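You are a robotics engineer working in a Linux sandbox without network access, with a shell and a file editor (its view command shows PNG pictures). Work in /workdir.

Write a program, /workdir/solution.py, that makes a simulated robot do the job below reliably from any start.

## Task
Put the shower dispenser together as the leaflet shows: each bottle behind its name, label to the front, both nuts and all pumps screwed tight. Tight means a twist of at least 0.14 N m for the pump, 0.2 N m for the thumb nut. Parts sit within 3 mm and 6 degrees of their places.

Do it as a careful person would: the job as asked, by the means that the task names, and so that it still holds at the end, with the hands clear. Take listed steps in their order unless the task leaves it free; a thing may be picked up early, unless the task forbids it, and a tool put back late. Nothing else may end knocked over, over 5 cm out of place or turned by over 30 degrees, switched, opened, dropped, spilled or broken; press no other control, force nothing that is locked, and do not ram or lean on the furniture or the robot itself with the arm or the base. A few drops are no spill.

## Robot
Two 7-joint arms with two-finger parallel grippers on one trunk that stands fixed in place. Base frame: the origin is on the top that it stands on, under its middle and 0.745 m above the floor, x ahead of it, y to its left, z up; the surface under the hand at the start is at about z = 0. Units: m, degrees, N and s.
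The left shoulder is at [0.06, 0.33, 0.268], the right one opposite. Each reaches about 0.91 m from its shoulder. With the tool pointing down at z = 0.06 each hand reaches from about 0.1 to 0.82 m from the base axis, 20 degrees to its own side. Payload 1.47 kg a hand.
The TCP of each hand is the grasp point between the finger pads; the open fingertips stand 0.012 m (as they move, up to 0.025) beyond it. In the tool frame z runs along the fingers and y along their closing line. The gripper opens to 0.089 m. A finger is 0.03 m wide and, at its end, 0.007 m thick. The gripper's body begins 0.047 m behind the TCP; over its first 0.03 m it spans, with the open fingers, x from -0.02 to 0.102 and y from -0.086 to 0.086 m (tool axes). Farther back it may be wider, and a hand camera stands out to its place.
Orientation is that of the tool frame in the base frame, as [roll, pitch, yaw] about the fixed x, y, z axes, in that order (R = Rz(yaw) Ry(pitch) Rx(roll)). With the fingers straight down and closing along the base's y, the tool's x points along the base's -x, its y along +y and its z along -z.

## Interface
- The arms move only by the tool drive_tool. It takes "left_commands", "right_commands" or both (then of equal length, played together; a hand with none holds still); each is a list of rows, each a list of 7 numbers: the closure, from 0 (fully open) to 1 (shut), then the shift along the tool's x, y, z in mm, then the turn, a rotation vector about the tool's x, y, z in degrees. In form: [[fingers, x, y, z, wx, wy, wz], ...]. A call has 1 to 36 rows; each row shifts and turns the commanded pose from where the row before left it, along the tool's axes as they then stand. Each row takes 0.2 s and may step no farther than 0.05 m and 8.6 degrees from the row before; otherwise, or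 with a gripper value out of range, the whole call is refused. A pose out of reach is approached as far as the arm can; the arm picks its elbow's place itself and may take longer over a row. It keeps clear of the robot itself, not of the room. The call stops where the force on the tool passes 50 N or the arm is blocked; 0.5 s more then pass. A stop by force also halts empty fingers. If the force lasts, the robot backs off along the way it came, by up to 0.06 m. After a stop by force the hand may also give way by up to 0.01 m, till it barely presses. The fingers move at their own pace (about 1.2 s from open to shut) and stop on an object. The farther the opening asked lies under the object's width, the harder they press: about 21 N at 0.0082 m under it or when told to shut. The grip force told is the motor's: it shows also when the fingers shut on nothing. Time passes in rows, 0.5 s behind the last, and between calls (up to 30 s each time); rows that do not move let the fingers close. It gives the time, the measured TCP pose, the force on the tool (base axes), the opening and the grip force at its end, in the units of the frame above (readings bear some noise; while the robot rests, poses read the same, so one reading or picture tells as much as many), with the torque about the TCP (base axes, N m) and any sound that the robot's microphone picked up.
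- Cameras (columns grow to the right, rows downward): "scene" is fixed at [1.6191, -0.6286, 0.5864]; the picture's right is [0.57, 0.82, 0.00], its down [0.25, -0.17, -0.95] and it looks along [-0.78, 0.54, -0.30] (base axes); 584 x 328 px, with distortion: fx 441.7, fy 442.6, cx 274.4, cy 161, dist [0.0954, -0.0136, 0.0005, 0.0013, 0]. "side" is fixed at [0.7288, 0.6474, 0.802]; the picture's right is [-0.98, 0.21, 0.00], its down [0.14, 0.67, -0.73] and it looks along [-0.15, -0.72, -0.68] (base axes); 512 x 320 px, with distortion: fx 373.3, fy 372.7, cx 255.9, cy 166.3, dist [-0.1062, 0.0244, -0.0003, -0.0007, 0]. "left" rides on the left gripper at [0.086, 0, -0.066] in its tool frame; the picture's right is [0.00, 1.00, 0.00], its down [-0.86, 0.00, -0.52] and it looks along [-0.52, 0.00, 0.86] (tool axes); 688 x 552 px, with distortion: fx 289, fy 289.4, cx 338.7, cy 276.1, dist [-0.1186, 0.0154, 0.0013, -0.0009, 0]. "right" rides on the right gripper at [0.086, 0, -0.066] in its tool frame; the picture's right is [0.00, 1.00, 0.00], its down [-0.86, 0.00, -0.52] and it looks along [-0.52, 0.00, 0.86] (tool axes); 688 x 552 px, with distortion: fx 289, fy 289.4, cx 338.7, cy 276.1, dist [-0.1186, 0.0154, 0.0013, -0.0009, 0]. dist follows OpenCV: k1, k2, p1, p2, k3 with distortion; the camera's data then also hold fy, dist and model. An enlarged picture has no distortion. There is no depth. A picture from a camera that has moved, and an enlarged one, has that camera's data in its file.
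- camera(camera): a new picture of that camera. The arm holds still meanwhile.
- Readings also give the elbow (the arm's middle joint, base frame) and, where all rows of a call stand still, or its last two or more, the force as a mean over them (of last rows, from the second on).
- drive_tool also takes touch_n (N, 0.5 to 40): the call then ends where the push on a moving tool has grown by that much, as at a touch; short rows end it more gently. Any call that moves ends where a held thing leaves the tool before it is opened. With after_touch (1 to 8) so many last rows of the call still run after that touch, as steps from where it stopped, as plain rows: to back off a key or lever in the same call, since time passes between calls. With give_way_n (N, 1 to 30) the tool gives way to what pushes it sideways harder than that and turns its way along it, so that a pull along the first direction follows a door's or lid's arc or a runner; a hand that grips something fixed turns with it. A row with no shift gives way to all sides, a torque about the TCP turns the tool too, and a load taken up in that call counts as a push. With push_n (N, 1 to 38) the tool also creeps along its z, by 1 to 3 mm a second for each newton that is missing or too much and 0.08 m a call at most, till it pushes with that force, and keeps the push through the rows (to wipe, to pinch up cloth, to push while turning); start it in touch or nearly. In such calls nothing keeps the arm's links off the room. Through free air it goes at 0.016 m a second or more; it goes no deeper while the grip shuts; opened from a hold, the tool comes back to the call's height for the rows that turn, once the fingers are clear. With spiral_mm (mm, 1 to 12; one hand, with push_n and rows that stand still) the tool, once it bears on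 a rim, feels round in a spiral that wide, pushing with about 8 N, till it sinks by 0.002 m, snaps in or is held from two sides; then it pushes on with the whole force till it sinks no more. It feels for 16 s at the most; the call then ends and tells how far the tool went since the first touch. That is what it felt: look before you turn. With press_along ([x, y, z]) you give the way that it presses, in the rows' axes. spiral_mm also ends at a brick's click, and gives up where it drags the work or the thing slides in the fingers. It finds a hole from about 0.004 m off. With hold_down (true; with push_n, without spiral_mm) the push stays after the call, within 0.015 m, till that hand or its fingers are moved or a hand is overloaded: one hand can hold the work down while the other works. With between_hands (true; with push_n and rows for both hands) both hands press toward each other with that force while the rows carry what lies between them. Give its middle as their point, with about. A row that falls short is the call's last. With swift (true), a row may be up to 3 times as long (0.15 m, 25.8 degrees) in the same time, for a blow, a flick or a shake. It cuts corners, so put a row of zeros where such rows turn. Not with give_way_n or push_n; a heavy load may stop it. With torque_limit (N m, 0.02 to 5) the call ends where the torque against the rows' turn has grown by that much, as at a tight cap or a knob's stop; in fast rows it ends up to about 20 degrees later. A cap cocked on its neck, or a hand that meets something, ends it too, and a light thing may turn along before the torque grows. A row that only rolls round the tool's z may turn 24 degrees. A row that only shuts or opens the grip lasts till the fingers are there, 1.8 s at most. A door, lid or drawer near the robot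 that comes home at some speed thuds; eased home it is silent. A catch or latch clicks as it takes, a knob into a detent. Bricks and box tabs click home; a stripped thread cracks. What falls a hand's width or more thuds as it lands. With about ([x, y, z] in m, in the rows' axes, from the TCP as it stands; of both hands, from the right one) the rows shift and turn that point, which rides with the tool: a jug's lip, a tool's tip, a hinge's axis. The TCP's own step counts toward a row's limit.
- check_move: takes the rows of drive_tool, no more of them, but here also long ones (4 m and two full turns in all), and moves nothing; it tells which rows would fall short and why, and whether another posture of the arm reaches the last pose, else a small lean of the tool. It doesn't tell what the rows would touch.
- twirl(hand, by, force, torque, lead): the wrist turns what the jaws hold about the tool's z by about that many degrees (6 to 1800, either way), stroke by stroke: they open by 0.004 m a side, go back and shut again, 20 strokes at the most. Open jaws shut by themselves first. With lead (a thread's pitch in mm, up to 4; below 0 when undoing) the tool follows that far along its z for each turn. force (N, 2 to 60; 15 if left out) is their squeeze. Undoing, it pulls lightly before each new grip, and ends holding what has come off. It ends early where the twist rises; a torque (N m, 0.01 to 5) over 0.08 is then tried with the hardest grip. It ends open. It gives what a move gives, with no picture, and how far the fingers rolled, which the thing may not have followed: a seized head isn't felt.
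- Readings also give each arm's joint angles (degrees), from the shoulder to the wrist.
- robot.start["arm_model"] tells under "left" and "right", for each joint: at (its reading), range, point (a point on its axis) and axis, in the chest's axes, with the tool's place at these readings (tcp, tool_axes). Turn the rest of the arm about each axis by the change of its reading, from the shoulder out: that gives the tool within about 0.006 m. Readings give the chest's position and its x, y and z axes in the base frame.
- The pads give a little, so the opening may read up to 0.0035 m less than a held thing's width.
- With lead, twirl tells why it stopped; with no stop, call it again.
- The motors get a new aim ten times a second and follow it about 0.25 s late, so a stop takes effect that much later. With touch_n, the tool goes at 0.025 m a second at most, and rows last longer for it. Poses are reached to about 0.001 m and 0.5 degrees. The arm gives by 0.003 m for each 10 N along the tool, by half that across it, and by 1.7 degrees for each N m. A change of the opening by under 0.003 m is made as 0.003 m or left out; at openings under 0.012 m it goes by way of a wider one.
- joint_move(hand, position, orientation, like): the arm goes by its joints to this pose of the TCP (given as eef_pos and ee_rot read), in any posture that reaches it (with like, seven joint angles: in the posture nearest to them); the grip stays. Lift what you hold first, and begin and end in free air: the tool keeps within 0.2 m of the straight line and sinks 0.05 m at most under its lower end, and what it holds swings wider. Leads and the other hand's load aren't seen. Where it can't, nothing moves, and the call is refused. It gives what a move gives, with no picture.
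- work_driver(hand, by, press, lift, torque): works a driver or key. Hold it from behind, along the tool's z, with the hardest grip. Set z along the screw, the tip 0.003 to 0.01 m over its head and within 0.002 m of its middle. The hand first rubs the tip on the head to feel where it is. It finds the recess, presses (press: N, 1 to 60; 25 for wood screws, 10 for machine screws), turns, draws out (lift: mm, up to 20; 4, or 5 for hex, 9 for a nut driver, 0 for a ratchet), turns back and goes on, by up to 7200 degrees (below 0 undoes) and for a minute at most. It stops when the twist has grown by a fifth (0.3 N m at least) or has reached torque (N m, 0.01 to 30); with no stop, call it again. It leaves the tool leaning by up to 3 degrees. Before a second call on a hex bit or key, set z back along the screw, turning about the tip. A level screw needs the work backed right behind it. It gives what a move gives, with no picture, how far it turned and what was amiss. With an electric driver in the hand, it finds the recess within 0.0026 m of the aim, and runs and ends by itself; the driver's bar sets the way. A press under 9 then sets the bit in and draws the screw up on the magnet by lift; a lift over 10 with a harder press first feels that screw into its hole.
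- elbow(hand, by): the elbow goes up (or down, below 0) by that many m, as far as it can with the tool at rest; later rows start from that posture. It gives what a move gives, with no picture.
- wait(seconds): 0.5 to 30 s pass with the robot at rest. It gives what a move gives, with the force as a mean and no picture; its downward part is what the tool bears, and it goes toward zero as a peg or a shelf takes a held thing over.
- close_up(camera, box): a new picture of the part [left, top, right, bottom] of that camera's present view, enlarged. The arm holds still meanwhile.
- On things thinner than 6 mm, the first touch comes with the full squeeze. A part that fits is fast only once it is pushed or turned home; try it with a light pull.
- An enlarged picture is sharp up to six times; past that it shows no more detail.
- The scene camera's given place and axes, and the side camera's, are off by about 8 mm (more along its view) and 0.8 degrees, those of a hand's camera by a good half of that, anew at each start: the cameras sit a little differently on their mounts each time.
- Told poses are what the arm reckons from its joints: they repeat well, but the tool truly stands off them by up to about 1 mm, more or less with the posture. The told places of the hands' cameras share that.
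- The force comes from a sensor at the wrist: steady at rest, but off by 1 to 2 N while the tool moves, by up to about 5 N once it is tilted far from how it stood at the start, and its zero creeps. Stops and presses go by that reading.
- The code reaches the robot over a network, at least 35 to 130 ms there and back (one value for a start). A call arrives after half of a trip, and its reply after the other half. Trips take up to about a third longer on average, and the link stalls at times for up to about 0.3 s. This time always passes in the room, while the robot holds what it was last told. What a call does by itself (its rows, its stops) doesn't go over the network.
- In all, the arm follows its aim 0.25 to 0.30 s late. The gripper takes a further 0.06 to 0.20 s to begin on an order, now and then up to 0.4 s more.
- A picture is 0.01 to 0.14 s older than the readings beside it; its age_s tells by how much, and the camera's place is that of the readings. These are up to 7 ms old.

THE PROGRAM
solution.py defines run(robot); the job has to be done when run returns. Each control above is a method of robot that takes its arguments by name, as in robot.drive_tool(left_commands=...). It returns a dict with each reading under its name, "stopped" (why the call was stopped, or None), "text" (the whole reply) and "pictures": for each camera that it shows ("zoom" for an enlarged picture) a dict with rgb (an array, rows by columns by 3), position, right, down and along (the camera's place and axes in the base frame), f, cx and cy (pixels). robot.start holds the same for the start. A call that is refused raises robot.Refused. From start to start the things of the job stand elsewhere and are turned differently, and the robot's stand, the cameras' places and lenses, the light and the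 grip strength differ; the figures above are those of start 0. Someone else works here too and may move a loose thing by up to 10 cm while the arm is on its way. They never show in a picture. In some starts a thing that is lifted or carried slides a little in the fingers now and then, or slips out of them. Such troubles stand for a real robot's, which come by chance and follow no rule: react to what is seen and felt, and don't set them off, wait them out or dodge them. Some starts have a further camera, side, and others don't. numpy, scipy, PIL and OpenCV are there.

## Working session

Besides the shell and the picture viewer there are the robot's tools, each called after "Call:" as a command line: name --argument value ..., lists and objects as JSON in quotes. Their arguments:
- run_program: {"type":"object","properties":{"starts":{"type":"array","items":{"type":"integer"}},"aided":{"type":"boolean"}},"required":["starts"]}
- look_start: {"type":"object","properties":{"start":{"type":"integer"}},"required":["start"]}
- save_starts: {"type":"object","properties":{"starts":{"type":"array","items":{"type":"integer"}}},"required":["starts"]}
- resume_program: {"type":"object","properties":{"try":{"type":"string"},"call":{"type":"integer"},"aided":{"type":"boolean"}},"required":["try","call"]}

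Start 0 reads:
t: 0.0
left_eef_pos: [0.3522, 0.1728, 0.3381]
left_ee_rot: [180.0, 0.0, -179.9]
left_contact_force: [0.1, 0.0, -0.1]
left_moment: [0.01, 0.02, 0.0]
left_opening: 0.0888
left_finger_force: 0.0
left_joint angles: [61.8, -32.1, -24.6, 125.2, -12.9, 84.7, -138.2]
left_elbow: [0.0241, 0.442, 0.5419]
right_eef_pos: [0.4146, -0.2058, 0.3134]
right_ee_rot: [-179.9, 0.0, 180.0]
right_contact_force: [-0.1, 0.1, 0.1]
right_moment: [-0.02, -0.01, -0.01]
right_opening: 0.0888
right_finger_force: 0.0
right_joint angles: [80.0, -32.9, -46.8, 121.9, -23.6, 82.6, -138.6]
right_elbow: [0.0751, -0.4632, 0.5343]
chest position: [0.0001, 0.0, 0.268]
chest axes: [[1.0, 0.0004, 0.0], [-0.0004, 1.0, 0.0], [0.0, 0.0, 1.0]]
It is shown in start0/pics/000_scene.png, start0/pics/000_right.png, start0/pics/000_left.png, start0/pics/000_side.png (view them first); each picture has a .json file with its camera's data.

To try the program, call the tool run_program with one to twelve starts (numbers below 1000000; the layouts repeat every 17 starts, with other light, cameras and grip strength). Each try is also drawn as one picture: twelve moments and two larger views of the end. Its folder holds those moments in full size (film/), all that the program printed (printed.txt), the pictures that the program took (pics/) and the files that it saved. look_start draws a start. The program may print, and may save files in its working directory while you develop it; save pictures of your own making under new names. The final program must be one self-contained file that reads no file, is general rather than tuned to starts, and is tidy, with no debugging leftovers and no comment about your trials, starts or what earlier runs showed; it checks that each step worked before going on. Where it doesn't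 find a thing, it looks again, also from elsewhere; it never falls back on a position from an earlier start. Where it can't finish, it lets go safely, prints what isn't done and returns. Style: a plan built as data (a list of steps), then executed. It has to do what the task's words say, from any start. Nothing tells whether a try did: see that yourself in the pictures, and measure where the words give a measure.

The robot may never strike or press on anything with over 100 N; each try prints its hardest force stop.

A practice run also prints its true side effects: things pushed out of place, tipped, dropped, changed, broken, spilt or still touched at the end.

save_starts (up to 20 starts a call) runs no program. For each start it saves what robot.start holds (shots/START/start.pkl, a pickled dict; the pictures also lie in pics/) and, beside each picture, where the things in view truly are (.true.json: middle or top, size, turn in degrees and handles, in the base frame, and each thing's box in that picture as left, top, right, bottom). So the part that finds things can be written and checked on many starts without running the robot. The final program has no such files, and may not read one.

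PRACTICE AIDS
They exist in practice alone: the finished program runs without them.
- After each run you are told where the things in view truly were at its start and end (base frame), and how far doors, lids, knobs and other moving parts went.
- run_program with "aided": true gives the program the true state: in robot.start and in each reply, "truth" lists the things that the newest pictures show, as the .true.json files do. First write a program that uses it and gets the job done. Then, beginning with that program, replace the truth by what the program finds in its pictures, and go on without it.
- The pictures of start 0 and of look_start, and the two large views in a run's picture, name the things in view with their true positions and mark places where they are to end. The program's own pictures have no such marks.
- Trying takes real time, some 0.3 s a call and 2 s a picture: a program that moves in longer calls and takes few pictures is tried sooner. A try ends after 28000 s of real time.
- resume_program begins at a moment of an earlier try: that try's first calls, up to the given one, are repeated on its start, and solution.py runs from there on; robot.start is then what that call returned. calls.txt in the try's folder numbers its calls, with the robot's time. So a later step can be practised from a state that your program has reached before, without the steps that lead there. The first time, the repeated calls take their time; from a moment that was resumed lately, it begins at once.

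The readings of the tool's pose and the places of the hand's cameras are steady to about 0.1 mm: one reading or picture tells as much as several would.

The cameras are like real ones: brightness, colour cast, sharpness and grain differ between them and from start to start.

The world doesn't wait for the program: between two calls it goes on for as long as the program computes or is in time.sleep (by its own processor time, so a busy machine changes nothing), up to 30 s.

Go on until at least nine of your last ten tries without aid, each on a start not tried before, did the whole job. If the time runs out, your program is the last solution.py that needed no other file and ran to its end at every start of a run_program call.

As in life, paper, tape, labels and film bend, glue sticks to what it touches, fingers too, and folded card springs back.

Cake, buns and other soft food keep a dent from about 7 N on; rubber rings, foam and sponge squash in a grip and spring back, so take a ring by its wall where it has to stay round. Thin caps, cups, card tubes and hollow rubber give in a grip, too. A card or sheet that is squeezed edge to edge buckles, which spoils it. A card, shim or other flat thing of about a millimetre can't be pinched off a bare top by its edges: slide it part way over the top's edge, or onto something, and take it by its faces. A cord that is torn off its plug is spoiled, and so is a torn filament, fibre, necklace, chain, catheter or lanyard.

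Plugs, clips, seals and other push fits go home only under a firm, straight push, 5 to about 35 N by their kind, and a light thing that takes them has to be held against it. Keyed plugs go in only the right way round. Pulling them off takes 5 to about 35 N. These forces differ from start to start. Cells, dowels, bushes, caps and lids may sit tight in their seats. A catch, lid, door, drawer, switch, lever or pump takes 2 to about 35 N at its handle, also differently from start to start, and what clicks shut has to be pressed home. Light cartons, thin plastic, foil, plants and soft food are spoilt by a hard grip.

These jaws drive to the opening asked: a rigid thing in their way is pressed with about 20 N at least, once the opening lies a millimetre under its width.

```bash
cd /workdir; ls -laR . | head -50; for f in start0/pics/*.json; do echo $f; cat $f; echo; done; nproc; python3 -c "import cv2, scipy, numpy; print(cv2.__version__, scipy.__version__, numpy.__version__)"
```

```text
.:
total 16
drwxr-xr-x  4 agent agent 4096 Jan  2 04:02 .
drwxr-xr-x 22 root  root  4096 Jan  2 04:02 ..
drwxr-xr-x  2 agent agent 4096 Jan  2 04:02 pics
drwxr-xr-x  3 agent agent 4096 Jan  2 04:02 start0

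./pics:
total 8
drwxr-xr-x 2 agent agent 4096 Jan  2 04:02 .
drwxr-xr-x 4 agent agent 4096 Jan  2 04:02 ..

./start0:
total 12
drwxr-xr-x 3 agent agent 4096 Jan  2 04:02 .
drwxr-xr-x 4 agent agent 4096 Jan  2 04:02 ..
drwxr-xr-x 2 agent agent 4096 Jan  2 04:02 pics

./start0/pics:
total 1512
drwxr-xr-x 2 agent agent   4096 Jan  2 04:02 .
drwxr-xr-x 3 agent agent   4096 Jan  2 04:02 ..
-rw-r--r-- 1 agent agent    273 Jan  1  1970 000_left.json
-rw-r--r-- 1 agent agent 447299 Jan  1  1970 000_left.png
-rw-r--r-- 1 agent agent    277 Jan  1  1970 000_right.json
-rw-r--r-- 1 agent agent 485708 Jan  1  1970 000_right.png
-rw-r--r-- 1 agent agent    274 Jan  1  1970 000_scene.json
-rw-r--r-- 1 agent agent 313276 Jan  1  1970 000_scene.png
-rw-r--r-- 1 agent agent    277 Jan  1  1970 000_side.json
-rw-r--r-- 1 agent agent 268276 Jan  1  1970 000_side.png
start0/pics/000_left.json
{"position": [0.2669, 0.1721, 0.4043], "right": [-0.0005, 1.0, -0.0003], "down": [0.8561, 0.0006, 0.5167], "along": [0.5167, -0.0, -0.8561], "f": 289.0, "cx": 338.7, "cy": 276.1, "fy": 289.4, "dist": [-0.1186, 0.0154, 0.0013, -0.0009, 0], "model": "radial", "age_s": 0.032}
start0/pics/000_right.json
{"position": [0.3276, -0.2057, 0.3792], "right": [0.0016, 1.0, -0.0018], "down": [0.8553, -0.0004, 0.5181], "along": [0.5181, -0.0024, -0.8553], "f": 289.0, "cx": 338.7, "cy": 276.1, "fy": 289.4, "dist": [-0.1186, 0.0154, 0.0013, -0.0009, 0], "model": "radial", "age_s": 0.044}
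start0/pics/000_scene.json
{"position": [1.6191, -0.6286, 0.5864], "right": [0.5673, 0.8235, 0.0], "down": [0.2495, -0.1719, -0.953], "along": [-0.7848, 0.5406, -0.303], "f": 441.7, "cx": 274.4, "cy": 161.0, "fy": 442.6, "dist": [0.0954, -0.0136, 0.0005, 0.0013, 0], "model": "radial", "age_s": 0.043}
start0/pics/000_side.json
{"position": [0.7288, 0.6474, 0.802], "right": [-0.9783, 0.2072, 0.0], "down": [0.1412, 0.6667, -0.7318], "along": [-0.1516, -0.7159, -0.6815], "f": 373.3, "cx": 255.9, "cy": 166.3, "fy": 372.7, "dist": [-0.1062, 0.0244, -0.0003, -0.0007, 0], "model": "radial", "age_s": 0.031}
2
4.12.0 1.16.1 2.3.5
```

View /workdir/start0/pics/000_scene.png

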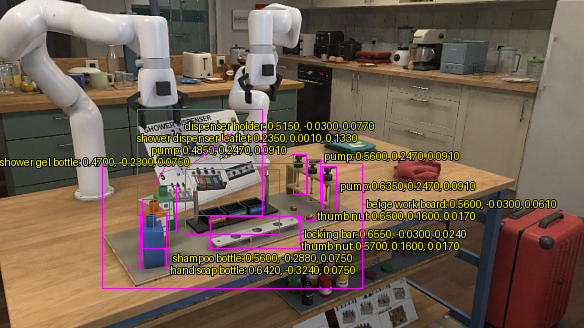

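View /workdir/start0/pics/000_right.png

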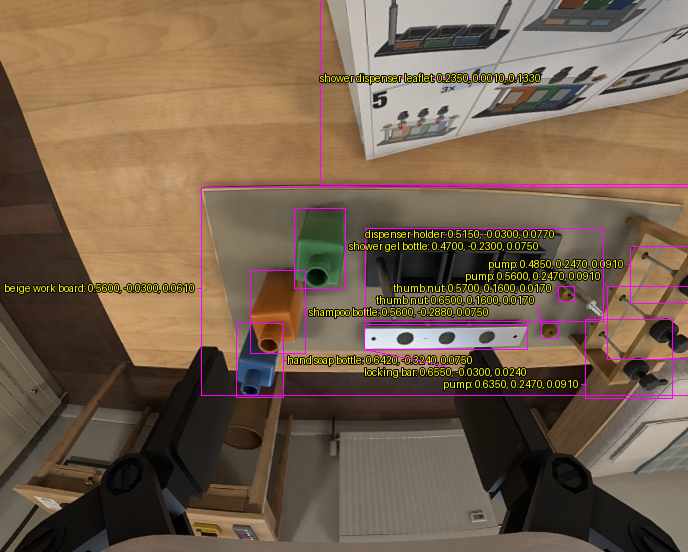

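View /workdir/start0/pics/000_left.png

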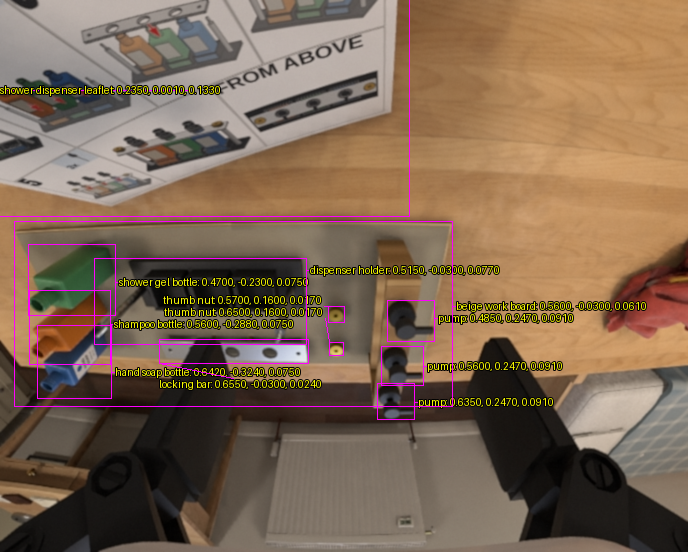

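View /workdir/start0/pics/000_side.png

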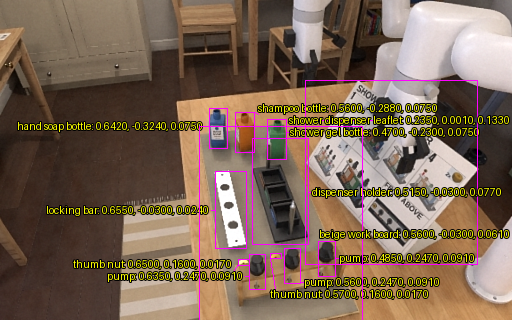

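Call:
save_starts --starts '[0,1,2,3,4,5,6,7,8,9,10,11,12,13,14,15,16]'

```text
shots/0: start.pkl, pics/000_scene.true.json, pics/000_right.true.json, pics/000_left.true.json, pics/000_side.true.json
shots/1: start.pkl, pics/000_scene.true.json, pics/000_right.true.json, pics/000_left.true.json, pics/000_side.true.json
shots/2: start.pkl, pics/000_scene.true.json, pics/000_right.true.json, pics/000_left.true.json, pics/000_side.true.json
shots/3: start.pkl, pics/000_scene.true.json, pics/000_right.true.json, pics/000_left.true.json, pics/000_side.true.json
shots/4: start.pkl, pics/000_scene.true.json, pics/000_right.true.json, pics/000_left.true.json, pics/000_side.true.json
shots/5: start.pkl, pics/000_scene.true.json, pics/000_right.true.json, pics/000_left.true.json, pics/000_side.true.json
shots/6: start.pkl, pics/000_scene.true.json, pics/000_right.true.json, pics/000_left.true.json, pics/000_side.true.json
shots/7: start.pkl, pics/000_scene.true.json, pics/000_right.true.json, pics/000_left.true.json, pics/000_side.true.json
shots/8: start.pkl, pics/000_scene.true.json, pics/000_right.true.json, pics/000_left.true.json, pics/000_side.true.json
shots/9: start.pkl, pics/000_scene.true.json, pics/000_right.true.json, pics/000_left.true.json, pics/000_side.true.json
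shots/10: start.pkl, pics/000_scene.true.json, pics/000_right.true.json, pics/000_left.true.json, pics/000_side.true.json
shots/11: start.pkl, pics/000_scene.true.json, pics/000_right.true.json, pics/000_left.true.json, pics/000_side.true.json
shots/12: start.pkl, pics/000_scene.true.json, pics/000_right.true.json, pics/000_left.true.json, pics/000_side.true.json
shots/13: start.pkl, pics/000_scene.true.json, pics/000_right.true.json, pics/000_left.true.json, pics/000_side.true.json
shots/14: start.pkl, pics/000_scene.true.json, pics/000_right.true.json, pics/000_left.true.json, pics/000_side.true.json
shots/15: start.pkl, pics/000_scene.true.json, pics/000_right.true.json, pics/000_left.true.json, pics/000_side.true.json
shots/16: start.pkl, pics/000_scene.true.json, pics/000_right.true.json, pics/000_left.true.json, pics/000_side.true.json
```

```bash
cd /workdir; ls shots/0 shots/0/pics; for f in shots/0/pics/*.true.json; do echo $f; cat $f; echo; done; python3 -c "
import pickle
d=pickle.load(open('shots/0/start.pkl','rb'))
for k,v in d.items():
    if k=='pictures':
        for c,p in v.items(): print(c,{a:(b if a!='rgb' else b.shape) for a,b in p.items()})
    else: print(k,':',v)
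"
```

```text
shots/0:
pics
start.pkl

shots/0/pics:
000_left.json
000_left.png
000_left.true.json
000_right.json
000_right.png
000_right.true.json
000_scene.json
000_scene.png
000_scene.true.json
000_side.json
000_side.png
000_side.true.json
shots/0/pics/000_left.true.json
{"time_s": 0.0, "things": [{"name": "shampoo bottle", "centre": [0.56, -0.288, 0.075], "size": [0.05, 0.05, 0.131], "yaw": 96.0, "tilt": 0, "foot_top_z": [0.009, 0.14], "box": [29, 290, 110, 364]}, {"name": "shower gel bottle", "centre": [0.47, -0.23, 0.075], "size": [0.05, 0.05, 0.131], "yaw": 82.0, "tilt": 0, "foot_top_z": [0.009, 0.14], "box": [28, 244, 115, 315]}, {"name": "hand soap bottle", "centre": [0.642, -0.324, 0.075], "size": [0.05, 0.05, 0.131], "yaw": 167.0, "tilt": 0, "foot_top_z": [0.009, 0.14], "box": [37, 325, 111, 398]}, {"name": "locking bar", "centre": [0.655, -0.03, 0.024], "size": [0.274, 0.044, 0.006], "yaw": 90.0, "tilt": 0, "foot_top_z": [0.021, 0.027], "box": [159, 339, 308, 363]}, {"name": "pump", "centre": [0.635, 0.247, 0.091], "size": [0.033, 0.048, 0.14], "yaw": -180.0, "tilt": 0, "foot_top_z": [0.021, 0.161], "box": [377, 383, 414, 419]}, {"name": "pump", "centre": [0.56, 0.247, 0.091], "size": [0.033, 0.048, 0.14], "yaw": -180.0, "tilt": 0, "foot_top_z": [0.021, 0.161], "box": [381, 346, 423, 385]}, {"name": "pump", "centre": [0.485, 0.247, 0.091], "size": [0.033, 0.048, 0.14], "yaw": -180.0, "tilt": 0, "foot_top_z": [0.021, 0.161], "box": [387, 300, 434, 341]}, {"name": "thumb nut", "centre": [0.65, 0.16, 0.017], "size": [0.025, 0.025, 0.016], "yaw": 90.0, "tilt": 0, "foot_top_z": [0.009, 0.025], "box": [329, 342, 343, 355]}, {"name": "thumb nut", "centre": [0.57, 0.16, 0.017], "size": [0.025, 0.025, 0.016], "yaw": 90.0, "tilt": 0, "foot_top_z": [0.009, 0.025], "box":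 [328, 306, 344, 322]}, {"name": "shower dispenser leaflet", "centre": [0.235, 0.001, 0.133], "size": [0.42, 0.193, 0.265], "yaw": 105.0, "tilt": 0, "foot_top_z": [0.0, 0.265], "box": [-29, -32, 409, 216]}, {"name": "dispenser holder", "centre": [0.515, -0.03, 0.077], "size": [0.28, 0.09, 0.136], "yaw": 90.0, "tilt": 0, "foot_top_z": [0.009, 0.145], "box": [94, 258, 306, 344]}, {"name": "beige work board", "centre": [0.56, -0.03, 0.061], "size": [0.72, 0.29, 0.121], "yaw": 90.0, "tilt": 0, "foot_top_z": [0.0, 0.121], "box": [14, 221, 452, 406]}]}
shots/0/pics/000_right.true.json
{"time_s": 0.0, "things": [{"name": "shampoo bottle", "centre": [0.56, -0.288, 0.075], "size": [0.05, 0.05, 0.131], "yaw": 96.0, "tilt": 0, "foot_top_z": [0.009, 0.14], "box": [250, 270, 305, 353]}, {"name": "shower gel bottle", "centre": [0.47, -0.23, 0.075], "size": [0.05, 0.05, 0.131], "yaw": 82.0, "tilt": 0, "foot_top_z": [0.009, 0.14], "box": [294, 208, 345, 288]}, {"name": "hand soap bottle", "centre": [0.642, -0.324, 0.075], "size": [0.05, 0.05, 0.131], "yaw": 167.0, "tilt": 0, "foot_top_z": [0.009, 0.14], "box": [236, 323, 283, 397]}, {"name": "locking bar", "centre": [0.655, -0.03, 0.024], "size": [0.274, 0.044, 0.006], "yaw": 90.0, "tilt": 0, "foot_top_z": [0.021, 0.027], "box": [364, 324, 527, 349]}, {"name": "pump", "centre": [0.635, 0.247, 0.091], "size": [0.033, 0.048, 0.14], "yaw": -180.0, "tilt": 0, "foot_top_z": [0.021, 0.161], "box": [585, 319, 672, 398]}, {"name": "pump", "centre": [0.56, 0.247, 0.091], "size": [0.033, 0.048, 0.14], "yaw": -180.0, "tilt": 0, "foot_top_z": [0.021, 0.161], "box": [607, 286, 703, 359]}, {"name": "pump", "centre": [0.485, 0.247, 0.091], "size": [0.033, 0.048, 0.14], "yaw": -180.0, "tilt": 0, "foot_top_z": [0.021, 0.161], "box": [630, 246, 704, 303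]}, {"name": "thumb nut", "centre": [0.65, 0.16, 0.017], "size": [0.025, 0.025, 0.016], "yaw": 90.0, "tilt": 0, "foot_top_z": [0.009, 0.025], "box": [541, 323, 558, 338]}, {"name": "thumb nut", "centre": [0.57, 0.16, 0.017], "size": [0.025, 0.025, 0.016], "yaw": 90.0, "tilt": 0, "foot_top_z": [0.009, 0.025], "box": [558, 286, 574, 301]}, {"name": "shower dispenser leaflet", "centre": [0.235, 0.001, 0.133], "size": [0.42, 0.193, 0.265], "yaw": 105.0, "tilt": 0, "foot_top_z": [0.0, 0.265], "box": [320, -33, 700, 184]}, {"name": "dispenser holder", "centre": [0.515, -0.03, 0.077], "size": [0.28, 0.09, 0.136], "yaw": 90.0, "tilt": 0, "foot_top_z": [0.009, 0.145], "box": [365, 228, 603, 321]}, {"name": "beige work board", "centre": [0.56, -0.03, 0.061], "size": [0.72, 0.29, 0.121], "yaw": 90.0, "tilt": 0, "foot_top_z": [0.0, 0.121], "box": [201, 187, 702, 395]}]}
shots/0/pics/000_scene.true.json
{"time_s": 0.0, "things": [{"name": "shampoo bottle", "centre": [0.56, -0.288, 0.075], "size": [0.05, 0.05, 0.131], "yaw": 96.0, "tilt": 0, "foot_top_z": [0.009, 0.14], "box": [142, 199, 169, 248]}, {"name": "shower gel bottle", "centre": [0.47, -0.23, 0.075], "size": [0.05, 0.05, 0.131], "yaw": 82.0, "tilt": 0, "foot_top_z": [0.009, 0.14], "box": [153, 185, 176, 231]}, {"name": "hand soap bottle", "centre": [0.642, -0.324, 0.075], "size": [0.05, 0.05, 0.131], "yaw": 167.0, "tilt": 0, "foot_top_z": [0.009, 0.14], "box": [140, 213, 166, 269]}, {"name": "locking bar", "centre": [0.655, -0.03, 0.024], "size": [0.274, 0.044, 0.006], "yaw": 90.0, "tilt": 0, "foot_top_z": [0.021, 0.027], "box": [210, 216, 300, 248]}, {"name": "pump", "centre": [0.635, 0.247, 0.091], "size": [0.033, 0.048, 0.14], "yaw": -180.0, "tilt": 0, "foot_top_z": [0.021, 0.161], "box": [322, 166, 336, 209]}, {"name": "pump",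 "centre": [0.56, 0.247, 0.091], "size": [0.033, 0.048, 0.14], "yaw": -180.0, "tilt": 0, "foot_top_z": [0.021, 0.161], "box": [307, 159, 320, 201]}, {"name": "pump", "centre": [0.485, 0.247, 0.091], "size": [0.033, 0.048, 0.14], "yaw": -180.0, "tilt": 0, "foot_top_z": [0.021, 0.161], "box": [293, 154, 306, 194]}, {"name": "thumb nut", "centre": [0.65, 0.16, 0.017], "size": [0.025, 0.025, 0.016], "yaw": 90.0, "tilt": 0, "foot_top_z": [0.009, 0.025], "box": [305, 213, 313, 220]}, {"name": "thumb nut", "centre": [0.57, 0.16, 0.017], "size": [0.025, 0.025, 0.016], "yaw": 90.0, "tilt": 0, "foot_top_z": [0.009, 0.025], "box": [289, 205, 297, 211]}, {"name": "shower dispenser leaflet", "centre": [0.235, 0.001, 0.133], "size": [0.42, 0.193, 0.265], "yaw": 105.0, "tilt": 0, "foot_top_z": [0.0, 0.265], "box": [137, 109, 262, 215]}, {"name": "dispenser holder", "centre": [0.515, -0.03, 0.077], "size": [0.28, 0.09, 0.136], "yaw": 90.0, "tilt": 0, "foot_top_z": [0.009, 0.145], "box": [185, 169, 279, 234]}, {"name": "beige work board", "centre": [0.56, -0.03, 0.061], "size": [0.72, 0.29, 0.121], "yaw": 90.0, "tilt": 0, "foot_top_z": [0.0, 0.121], "box": [102, 163, 362, 288]}]}
shots/0/pics/000_side.true.json
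{"time_s": 0.0, "things": [{"name": "shampoo bottle", "centre": [0.56, -0.288, 0.075], "size": [0.05, 0.05, 0.131], "yaw": 96.0, "tilt": 0, "foot_top_z": [0.009, 0.14], "box": [235, 112, 254, 152]}, {"name": "shower gel bottle", "centre": [0.47, -0.23, 0.075], "size": [0.05, 0.05, 0.131], "yaw": 82.0, "tilt": 0, "foot_top_z": [0.009, 0.14], "box": [267, 119, 286, 159]}, {"name": "hand soap bottle", "centre": [0.642, -0.324, 0.075], "size": [0.05, 0.05, 0.131], "yaw": 167.0, "tilt": 0, "foot_top_z": [0.009, 0.14], "box": [209, 108, 227, 148]}, {"name": "locking bar", "centre": [0.655, -0.03, 0.024], "size": [0.274, 0.044, 0.006], "yaw": 90.0, "tilt": 0, "foot_top_z": [0.021, 0.027], "box": [215, 171, 246, 248]}, {"name": "pump", "centre": [0.635, 0.247, 0.091], "size": [0.033, 0.048, 0.14], "yaw": -180.0, "tilt": 0, "foot_top_z": [0.021, 0.161], "box": [249, 254, 265, 289]}, {"name": "pump", "centre": [0.56, 0.247, 0.091], "size": [0.033, 0.048, 0.14], "yaw": -180.0, "tilt": 0, "foot_top_z": [0.021, 0.161], "box": [284, 248, 300, 283]}, {"name": "pump", "centre": [0.485, 0.247, 0.091], "size": [0.033, 0.048, 0.14], "yaw": -180.0, "tilt": 0, "foot_top_z": [0.021, 0.161], "box": [318, 241, 335, 276]}, {"name": "thumb nut", "centre": [0.65, 0.16, 0.017], "size": [0.025, 0.025, 0.016], "yaw": 90.0, "tilt": 0, "foot_top_z": [0.009, 0.025], "box": [238, 259, 249, 265]}, {"name": "thumb nut", "centre": [0.57, 0.16, 0.017], "size": [0.025, 0.025, 0.016], "yaw": 90.0, "tilt": 0, "foot_top_z": [0.009, 0.025], "box": [270, 253, 281, 258]}, {"name": "shower dispenser leaflet", "centre": [0.235, 0.001, 0.133], "size": [0.42, 0.193, 0.265], "yaw": 105.0, "tilt": 0, "foot_top_z": [0.0, 0.265], "box": [305, 80, 477, 264]}, {"name": "dispenser holder", "centre": [0.515, -0.03, 0.077], "size":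 [0.28, 0.09, 0.136], "yaw": 90.0, "tilt": 0, "foot_top_z": [0.009, 0.145], "box": [252, 138, 308, 244]}, {"name": "beige work board", "centre": [0.56, -0.03, 0.061], "size": [0.72, 0.29, 0.121], "yaw": 90.0, "tilt": 0, "foot_top_z": [0.0, 0.121], "box": [199, 126, 362, 340]}]}
stopped : None
text : t: 0.0
left_eef_pos: [0.3522, 0.1728, 0.3381]
left_ee_rot: [180.0, 0.0, -179.9]
left_contact_force: [0.1, 0.0, -0.1]
left_moment: [0.01, 0.02, 0.0]
left_opening: 0.0888
left_finger_force: 0.0
left_joint angles: [61.8, -32.1, -24.6, 125.2, -12.9, 84.7, -138.2]
left_elbow: [0.0241, 0.442, 0.5419]
right_eef_pos: [0.4146, -0.2058, 0.3134]
right_ee_rot: [-179.9, 0.0, 180.0]
right_contact_force: [-0.1, 0.1, 0.1]
right_moment: [-0.02, -0.01, -0.01]
right_opening: 0.0888
right_finger_force: 0.0
right_joint angles: [80.0, -32.9, -46.8, 121.9, -23.6, 82.6, -138.6]
right_elbow: [0.0751, -0.4632, 0.5343]
chest position: [0.0001, 0.0, 0.268]
chest axes: [[1.0, 0.0004, 0.0], [-0.0004, 1.0, 0.0], [0.0, 0.0, 1.0]]
t : 0.0
left_eef_pos : [0.3522, 0.1728, 0.3381]
left_ee_rot : [180.0, 0.0, -179.9]
left_contact_force : [0.1, 0.0, -0.1]
left_moment : [0.01, 0.02, 0.0]
left_opening : 0.0888
left_finger_force : 0.0
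left_joint angles : [61.8, -32.1, -24.6, 125.2, -12.9, 84.7, -138.2]
left_elbow : [0.0241, 0.442, 0.5419]
right_eef_pos : [0.4146, -0.2058, 0.3134]
right_ee_rot : [-179.9, 0.0, 180.0]
right_contact_force : [-0.1, 0.1, 0.1]
right_moment : [-0.02, -0.01, -0.01]
right_opening : 0.0888
right_finger_force : 0.0
right_joint angles : [80.0, -32.9, -46.8, 121.9, -23.6, 82.6, -138.6]
right_elbow : [0.0751, -0.4632, 0.5343]
chest position : [0.0001, 0.0, 0.268]
chest axes : [[1.0, 0.0004, 0.0], [-0.0004, 1.0, 0.0], [0.0, 0.0, 1.0]]
scene {'position': array([ 1.6191, -0.6286,  0.5864]), 'right': array([0.5673, 0.8235, 0.    ]), 'down': array([ 0.2495, -0.1719, -0.953 ]), 'along': array([-0.7848,  0.5406, -0.303 ]), 'f': 441.7, 'cx': 274.4, 'cy': 161.0, 'fy': 442.6, 'dist': array([ 0.0954, -0.0136,  0.0005,  0.0013,  0.    ]), 'model': 'radial', 'age_s': 0.043, 'rgb': (328, 584, 3)}
right {'position': array([ 0.3276, -0.2057,  0.3792]), 'right': array([ 0.0016,  1.    , -0.0018]), 'down': array([ 8.553e-01, -4.000e-04,  5.181e-01]), 'along': array([ 0.5181, -0.0024, -0.8553]), 'f': 289.0, 'cx': 338.7, 'cy': 276.1, 'fy': 289.4, 'dist': array([-0.1186,  0.0154,  0.0013, -0.0009,  0.    ]), 'model': 'radial', 'age_s': 0.044, 'rgb': (552, 688, 3)}
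left {'position': array([0.2669, 0.1721, 0.4043]), 'right': array([-5.e-04,  1.e+00, -3.e-04]), 'down': array([8.561e-01, 6.000e-04, 5.167e-01]), 'along': array([ 0.5167, -0.    , -0.8561]), 'f': 289.0, 'cx': 338.7, 'cy': 276.1, 'fy': 289.4, 'dist': array([-0.1186,  0.0154,  0.0013, -0.0009,  0.    ]), 'model': 'radial', 'age_s': 0.032, 'rgb': (552, 688, 3)}
side {'position': array([0.7288, 0.6474, 0.802 ]), 'right': array([-0.9783,  0.2072,  0.    ]), 'down': array([ 0.1412,  0.6667, -0.7318]), 'along': array([-0.1516, -0.7159, -0.6815]), 'f': 373.3, 'cx': 255.9, 'cy': 166.3, 'fy': 372.7, 'dist': array([-0.1062,  0.0244, -0.0003, -0.0007,  0.    ]), 'model': 'radial', 'age_s': 0.031, 'rgb': (320, 512, 3)}
arm_model : {'left': {'at': [61.75, -32.13, -24.63, 125.18, -12.85, 84.73, -138.16], 'range': [[-175.0, 175.0], [-116.0, 118.0], [-175.0, 175.0], [-3.0, 181.0], [-175.0, 175.0], [-95.0, 178.0], [-175.0, 175.0]], 'point': [[0.06, 0.33, 0.0], [0.06, 0.33, 0.0], [-0.0137, 0.4673, 0.2482], [0.0247, 0.442, 0.2735], [0.2958, 0.2231, 0.317], [0.2958, 0.2231, 0.317], [0.3524, 0.1726, 0.2199]], 'axis': [[0.0, 0.0, -1.0], [0.8809, 0.4732, 0.0], [0.2517, -0.4685, -0.8469], [0.6338, 0.7411, -0.2216], [-0.7428, 0.6631, 0.0928], [0.6659, 0.746, -0.0001], [0.0008, -0.0006, 1.0]], 'slides': [False, False, False, False, False, False, False], 'tcp': [0.3523, 0.1726, 0.0701], 'tool_axes': [[-1.0, -0.0016, 0.0008], [-0.0016, 1.0, 0.0006], [-0.0008, 0.0006, -1.0]]}, 'right': {'at': [79.96, -32.85, -46.76, 121.93, -23.56, 82.6, -138.57], 'range': [[-175.0, 175.0], [-116.0, 118.0], [-175.0, 175.0], [-3.0, 181.0], [-175.0, 175.0], [-95.0, 178.0], [-175.0, 175.0]], 'point': [[0.06, -0.33, 0.0], [0.06, -0.33, 0.0], [0.0323, -0.4865, 0.2462], [0.0752, -0.4634, 0.2657], [0.3573, -0.256, 0.292], [0.3573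, -0.256, 0.292], [0.4144, -0.2058, 0.195]], 'axis': [[0.0, 0.0, 1.0], [-0.9847, 0.1743, 0.0], [-0.0946, -0.5342, 0.8401], [-0.5679, 0.722, 0.3952], [0.744, 0.6557, -0.1289], [-0.6613, 0.7501, -0.0012], [0.0008, -0.001, -1.0]], 'slides': [False, False, False, False, False, False, False], 'tcp': [0.4145, -0.206, 0.0452], 'tool_axes': [[-1.0, 0.0005, -0.0008], [0.0005, 1.0, -0.001], [0.0008, -0.001, -1.0]]}}
```

```bash
cd /workdir; cat > truth_tab.py <<'E'
import json,glob,pickle,sys
for s in map(int,sys.argv[1:]):
    th={}
    for f in sorted(glob.glob(f'shots/{s}/pics/*.true.json')):
        for t in json.load(open(f))['things']:
            th[(t['name'],tuple(t['centre']))]=t
    d=pickle.load(open(f'shots/{s}/start.pkl','rb'))
    print('start',s,list(d['pictures']),d['left_eef_pos'],d['right_eef_pos'],d['chest position'], d['left_ee_rot'],d['right_ee_rot'])
    for k,t in sorted(th.items()):
        print('   ',t['name'],t['centre'],t['size'],t['yaw'],t['foot_top_z'])
E
python3 truth_tab.py 0 1 2 3 4 5 6 7 8 9 10 11 12 13 14 15 16
```

```text
start 0 ['scene', 'right', 'left', 'side'] [0.3522, 0.1728, 0.3381] [0.4146, -0.2058, 0.3134] [0.0001, 0.0, 0.268] [180.0, 0.0, -179.9] [-179.9, 0.0, 180.0]
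    beige work board [0.56, -0.03, 0.061] [0.72, 0.29, 0.121] 90.0 [0.0, 0.121]
    dispenser holder [0.515, -0.03, 0.077] [0.28, 0.09, 0.136] 90.0 [0.009, 0.145]
    hand soap bottle [0.642, -0.324, 0.075] [0.05, 0.05, 0.131] 167.0 [0.009, 0.14]
    locking bar [0.655, -0.03, 0.024] [0.274, 0.044, 0.006] 90.0 [0.021, 0.027]
    pump [0.485, 0.247, 0.091] [0.033, 0.048, 0.14] -180.0 [0.021, 0.161]
    pump [0.56, 0.247, 0.091] [0.033, 0.048, 0.14] -180.0 [0.021, 0.161]
    pump [0.635, 0.247, 0.091] [0.033, 0.048, 0.14] -180.0 [0.021, 0.161]
    shampoo bottle [0.56, -0.288, 0.075] [0.05, 0.05, 0.131] 96.0 [0.009, 0.14]
    shower dispenser leaflet [0.235, 0.001, 0.133] [0.42, 0.193, 0.265] 105.0 [0.0, 0.265]
    shower gel bottle [0.47, -0.23, 0.075] [0.05, 0.05, 0.131] 82.0 [0.009, 0.14]
    thumb nut [0.57, 0.16, 0.017] [0.025, 0.025, 0.016] 90.0 [0.009, 0.025]
    thumb nut [0.65, 0.16, 0.017] [0.025, 0.025, 0.016] 90.0 [0.009, 0.025]
start 1 ['scene', 'right', 'left', 'side'] [0.302, 0.649, 0.3888] [0.3858, -0.0664, 0.3522] [0.0, 0.0001, 0.268] [-179.8, 0.1, 179.9] [-180.0, 0.0, -180.0]
    beige work board [0.56, 0.07, 0.061] [0.72, 0.29, 0.121] 90.0 [0.0, 0.121]
    dispenser holder [0.515, 0.07, 0.077] [0.28, 0.09, 0.136] 90.0 [0.009, 0.145]
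    hand soap bottle [0.65, -0.246, 0.075] [0.05, 0.05, 0.131] 94.0 [0.009, 0.14]
    locking bar [0.655, 0.07, 0.024] [0.274, 0.044, 0.006] 90.0 [0.021, 0.027]
    pump [0.485, 0.347, 0.091] [0.033, 0.048, 0.14] -180.0 [0.021, 0.161]
    pump [0.56, 0.347, 0.091] [0.033, 0.048, 0.14] -180.0 [0.021, 0.161]
    pump [0.635, 0.347, 0.091] [0.033, 0.048, 0.14] -180.0 [0.021, 0.161]
    shampoo bottle [0.56, -0.188, 0.075] [0.05, 0.05, 0.131] 96.0 [0.009, 0.14]
    shower dispenser leaflet [0.271, 0.178, 0.133] [0.42, 0.193, 0.265] 98.0 [0.0, 0.265]
    shower gel bottle [0.47, -0.13, 0.075] [0.05, 0.05, 0.131] 82.0 [0.009, 0.14]
    thumb nut [0.553, 0.275, 0.017] [0.025, 0.025, 0.016] -91.0 [0.009, 0.025]
    thumb nut [0.631, 0.269, 0.017] [0.025, 0.025, 0.016] -164.0 [0.009, 0.025]
start 2 ['scene', 'right', 'left', 'side'] [0.3759, 0.2701, 0.3244] [0.3166, -0.0488, 0.3837] [0.0002, 0.0001, 0.2681] [180.0, 0.0, -180.0] [-179.9, 0.0, 180.0]
    beige work board [0.56, 0.07, 0.061] [0.72, 0.29, 0.121] 90.0 [0.0, 0.121]
    dispenser holder [0.515, 0.07, 0.077] [0.28, 0.09, 0.136] 90.0 [0.009, 0.145]
    hand soap bottle [0.666, -0.239, 0.075] [0.05, 0.05, 0.131] -76.0 [0.009, 0.14]
    locking bar [0.655, 0.07, 0.024] [0.274, 0.044, 0.006] 90.0 [0.021, 0.027]
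    pump [0.485, 0.347, 0.091] [0.033, 0.048, 0.14] -180.0 [0.021, 0.161]
    pump [0.56, 0.347, 0.091] [0.033, 0.048, 0.14] -180.0 [0.021, 0.161]
    pump [0.635, 0.347, 0.091] [0.033, 0.048, 0.14] -180.0 [0.021, 0.161]
    shampoo bottle [0.576, -0.176, 0.075] [0.05, 0.05, 0.131] 31.0 [0.009, 0.14]
    shower dispenser leaflet [0.233, 0.099, 0.133] [0.42, 0.193, 0.265] 89.0 [0.0, 0.265]
    shower gel bottle [0.47, -0.13, 0.075] [0.05, 0.05, 0.131] 82.0 [0.009, 0.14]
    thumb nut [0.578, 0.267, 0.017] [0.025, 0.025, 0.016] 37.0 [0.009, 0.025]
    thumb nut [0.65, 0.26, 0.017] [0.025, 0.025, 0.016] 90.0 [0.009, 0.025]
start 3 ['scene', 'right', 'left', 'side'] [0.3569, 0.1602, 0.3782] [0.3652, -0.1417, 0.3926] [0.0001, 0.0001, 0.2678] [-179.9, 0.1, 179.8] [179.8, 0.0, 179.9]
    dispenser holder [0.515, -0.03, 0.077] [0.28, 0.09, 0.136] 90.0 [0.009, 0.145]
    hand soap bottle [0.637, -0.327, 0.075] [0.05, 0.05, 0.131] -9.0 [0.009, 0.14]
    locking bar [0.655, -0.03, 0.024] [0.274, 0.044, 0.006] 90.0 [0.021, 0.027]
    pump [0.485, 0.247, 0.091] [0.033, 0.048, 0.14] -180.0 [0.021, 0.161]
    pump [0.56, 0.247, 0.091] [0.033, 0.048, 0.14] -180.0 [0.021, 0.161]
    pump [0.635, 0.247, 0.091] [0.033, 0.048, 0.14] -180.0 [0.021, 0.161]
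    shampoo bottle [0.56, -0.288, 0.075] [0.05, 0.05, 0.131] 96.0 [0.009, 0.14]
    shower dispenser leaflet [0.22, -0.016, 0.133] [0.42, 0.193, 0.265] 84.0 [0.0, 0.265]
    shower gel bottle [0.483, -0.245, 0.075] [0.05, 0.05, 0.131] -31.0 [0.009, 0.14]
    thumb nut [0.57, 0.16, 0.017] [0.025, 0.025, 0.016] 90.0 [0.009, 0.025]
    thumb nut [0.618, 0.149, 0.017] [0.025, 0.025, 0.016] -155.0 [0.009, 0.025]
start 4 ['scene', 'right', 'left', 'side'] [0.3464, 0.183, 0.3629] [0.4085, -0.2174, 0.3305] [0.0, 0.0001, 0.2679] [-180.0, 0.0, -179.9] [-180.0, 0.0, 180.0]
    beige work board [0.56, -0.03, 0.061] [0.72, 0.29, 0.121] 90.0 [0.0, 0.121]
    dispenser holder [0.515, -0.03, 0.077] [0.28, 0.09, 0.136] 90.0 [0.009, 0.145]
    hand soap bottle [0.65, -0.346, 0.075] [0.05, 0.05, 0.131] 94.0 [0.009, 0.14]
    locking bar [0.655, -0.03, 0.024] [0.274, 0.044, 0.006] 90.0 [0.021, 0.027]
    pump [0.485, 0.247, 0.091] [0.033, 0.048, 0.14] -180.0 [0.021, 0.161]
    pump [0.56, 0.247, 0.091] [0.033, 0.048, 0.14] -180.0 [0.021, 0.161]
    pump [0.635, 0.247, 0.091] [0.033, 0.048, 0.14] -180.0 [0.021, 0.161]
    shampoo bottle [0.56, -0.288, 0.075] [0.05, 0.05, 0.131] 96.0 [0.009, 0.14]
    shower dispenser leaflet [0.223, 0.019, 0.133] [0.42, 0.193, 0.265] 86.0 [0.0, 0.265]
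    shower gel bottle [0.47, -0.23, 0.075] [0.05, 0.05, 0.131] 82.0 [0.009, 0.14]
    thumb nut [0.57, 0.16, 0.017] [0.025, 0.025, 0.016] 90.0 [0.009, 0.025]
    thumb nut [0.662, 0.148, 0.017] [0.025, 0.025, 0.016] -32.0 [0.009, 0.025]
start 5 ['scene', 'right', 'left', 'side'] [0.3657, 0.2838, 0.3234] [0.382, -0.0859, 0.31] [-0.0001, -0.0003, 0.268] [-179.9, 0.0, -179.9] [-180.0, 0.0, 180.0]
    beige work board [0.56, 0.07, 0.061] [0.72, 0.29, 0.121] 90.0 [0.0, 0.121]
    dispenser holder [0.515, 0.07, 0.077] [0.28, 0.09, 0.136] 90.0 [0.009, 0.145]
    hand soap bottle [0.658, -0.232, 0.075] [0.05, 0.05, 0.131] 104.0 [0.009, 0.14]
    locking bar [0.655, 0.07, 0.024] [0.274, 0.044, 0.006] 90.0 [0.021, 0.027]
    pump [0.485, 0.347, 0.091] [0.033, 0.048, 0.14] -180.0 [0.021, 0.161]
    pump [0.56, 0.347, 0.091] [0.033, 0.048, 0.14] -180.0 [0.021, 0.161]
    pump [0.635, 0.347, 0.091] [0.033, 0.048, 0.14] -180.0 [0.021, 0.161]
    shampoo bottle [0.574, -0.177, 0.075] [0.05, 0.05, 0.131] 158.0 [0.009, 0.14]
    shower dispenser leaflet [0.261, 0.136, 0.133] [0.42, 0.193, 0.265] 94.0 [0.0, 0.265]
    shower gel bottle [0.47, -0.13, 0.075] [0.05, 0.05, 0.131] 82.0 [0.009, 0.14]
    thumb nut [0.57, 0.26, 0.017] [0.025, 0.025, 0.016] 90.0 [0.009, 0.025]
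    thumb nut [0.65, 0.26, 0.017] [0.025, 0.025, 0.016] 90.0 [0.009, 0.025]
start 6 ['scene', 'right', 'left', 'side'] [0.3635, 0.1464, 0.3688] [0.5498, -0.3303, 0.3572] [-0.0001, 0.0, 0.2683] [-180.0, 0.0, -179.9] [-180.0, 0.1, -180.0]
    beige work board [0.445, 0.007, 0.061] [0.72, 0.29, 0.121] 45.0 [0.0, 0.121]
    dispenser holder [0.414, 0.039, 0.077] [0.28, 0.09, 0.136] 45.0 [0.009, 0.145]
    hand soap bottle [0.286, -0.28, 0.075] [0.05, 0.05, 0.131] 49.0 [0.009, 0.14]
    locking bar [0.513, -0.06, 0.024] [0.274, 0.044, 0.006] 45.0 [0.021, 0.027]
    pump [0.588, 0.256, 0.091] [0.033, 0.048, 0.14] 135.0 [0.021, 0.161]
    pump [0.642, 0.203, 0.091] [0.033, 0.048, 0.14] 135.0 [0.021, 0.161]
    pump [0.695, 0.15, 0.091] [0.033, 0.048, 0.14] 135.0 [0.021, 0.161]
    shampoo bottle [0.263, -0.175, 0.075] [0.05, 0.05, 0.131] 51.0 [0.009, 0.14]
    shower dispenser leaflet [0.269, 0.297, 0.133] [0.42, 0.193, 0.265] 67.0 [0.0, 0.265]
    shower gel bottle [0.221, -0.064, 0.075] [0.05, 0.05, 0.131] 56.0 [0.009, 0.14]
    thumb nut [0.587, 0.134, 0.017] [0.025, 0.025, 0.016] 45.0 [0.009, 0.025]
    thumb nut [0.644, 0.093, 0.017] [0.025, 0.025, 0.016] 11.0 [0.009, 0.025]
start 7 ['scene', 'right', 'left', 'side'] [0.3928, 0.2459, 0.2941] [0.3826, -0.0842, 0.3666] [-0.0, 0.0, 0.268] [179.9, 0.0, -179.9] [180.0, 0.0, 180.0]
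    beige work board [0.56, 0.02, 0.061] [0.72, 0.29, 0.121] 90.0 [0.0, 0.121]
    dispenser holder [0.515, 0.02, 0.077] [0.28, 0.09, 0.136] 90.0 [0.009, 0.145]
    hand soap bottle [0.635, -0.255, 0.075] [0.05, 0.05, 0.131] 107.0 [0.009, 0.14]
    locking bar [0.655, 0.02, 0.024] [0.274, 0.044, 0.006] 90.0 [0.021, 0.027]
    pump [0.485, 0.297, 0.091] [0.033, 0.048, 0.14] -180.0 [0.021, 0.161]
    pump [0.56, 0.297, 0.091] [0.033, 0.048, 0.14] -180.0 [0.021, 0.161]
    pump [0.635, 0.297, 0.091] [0.033, 0.048, 0.14] -180.0 [0.021, 0.161]
    shampoo bottle [0.56, -0.238, 0.075] [0.05, 0.05, 0.131] 96.0 [0.009, 0.14]
    shower dispenser leaflet [0.204, 0.009, 0.133] [0.42, 0.193, 0.265] 92.0 [0.0, 0.265]
    shower gel bottle [0.47, -0.18, 0.075] [0.05, 0.05, 0.131] 82.0 [0.009, 0.14]
    thumb nut [0.57, 0.21, 0.017] [0.025, 0.025, 0.016] 90.0 [0.009, 0.025]
    thumb nut [0.65, 0.21, 0.017] [0.025, 0.025, 0.016] 90.0 [0.009, 0.025]
start 8 ['scene', 'right', 'left', 'side'] [0.2628, 0.6757, 0.3383] [0.3475, -0.1797, 0.3427] [-0.0002, 0.0002, 0.2681] [179.9, -0.1, -179.9] [180.0, 0.0, 180.0]
    beige work board [0.56, -0.03, 0.061] [0.72, 0.29, 0.121] 90.0 [0.0, 0.121]
    dispenser holder [0.515, -0.03, 0.077] [0.28, 0.09, 0.136] 90.0 [0.009, 0.145]
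    hand soap bottle [0.655, -0.363, 0.075] [0.05, 0.05, 0.131] -168.0 [0.009, 0.14]
    locking bar [0.655, -0.03, 0.024] [0.274, 0.044, 0.006] 90.0 [0.021, 0.027]
    pump [0.485, 0.247, 0.091] [0.033, 0.048, 0.14] -180.0 [0.021, 0.161]
    pump [0.56, 0.247, 0.091] [0.033, 0.048, 0.14] -180.0 [0.021, 0.161]
    pump [0.635, 0.247, 0.091] [0.033, 0.048, 0.14] -180.0 [0.021, 0.161]Traceback (most recent call last):
  File "/workdir/truth_tab.py", line 10, in <module>
    print('   ',t['name'],t['centre'],t['size'],t['yaw'],t['foot_top_z'])
                                      ~^^^^^^^^
KeyError: 'size'
```

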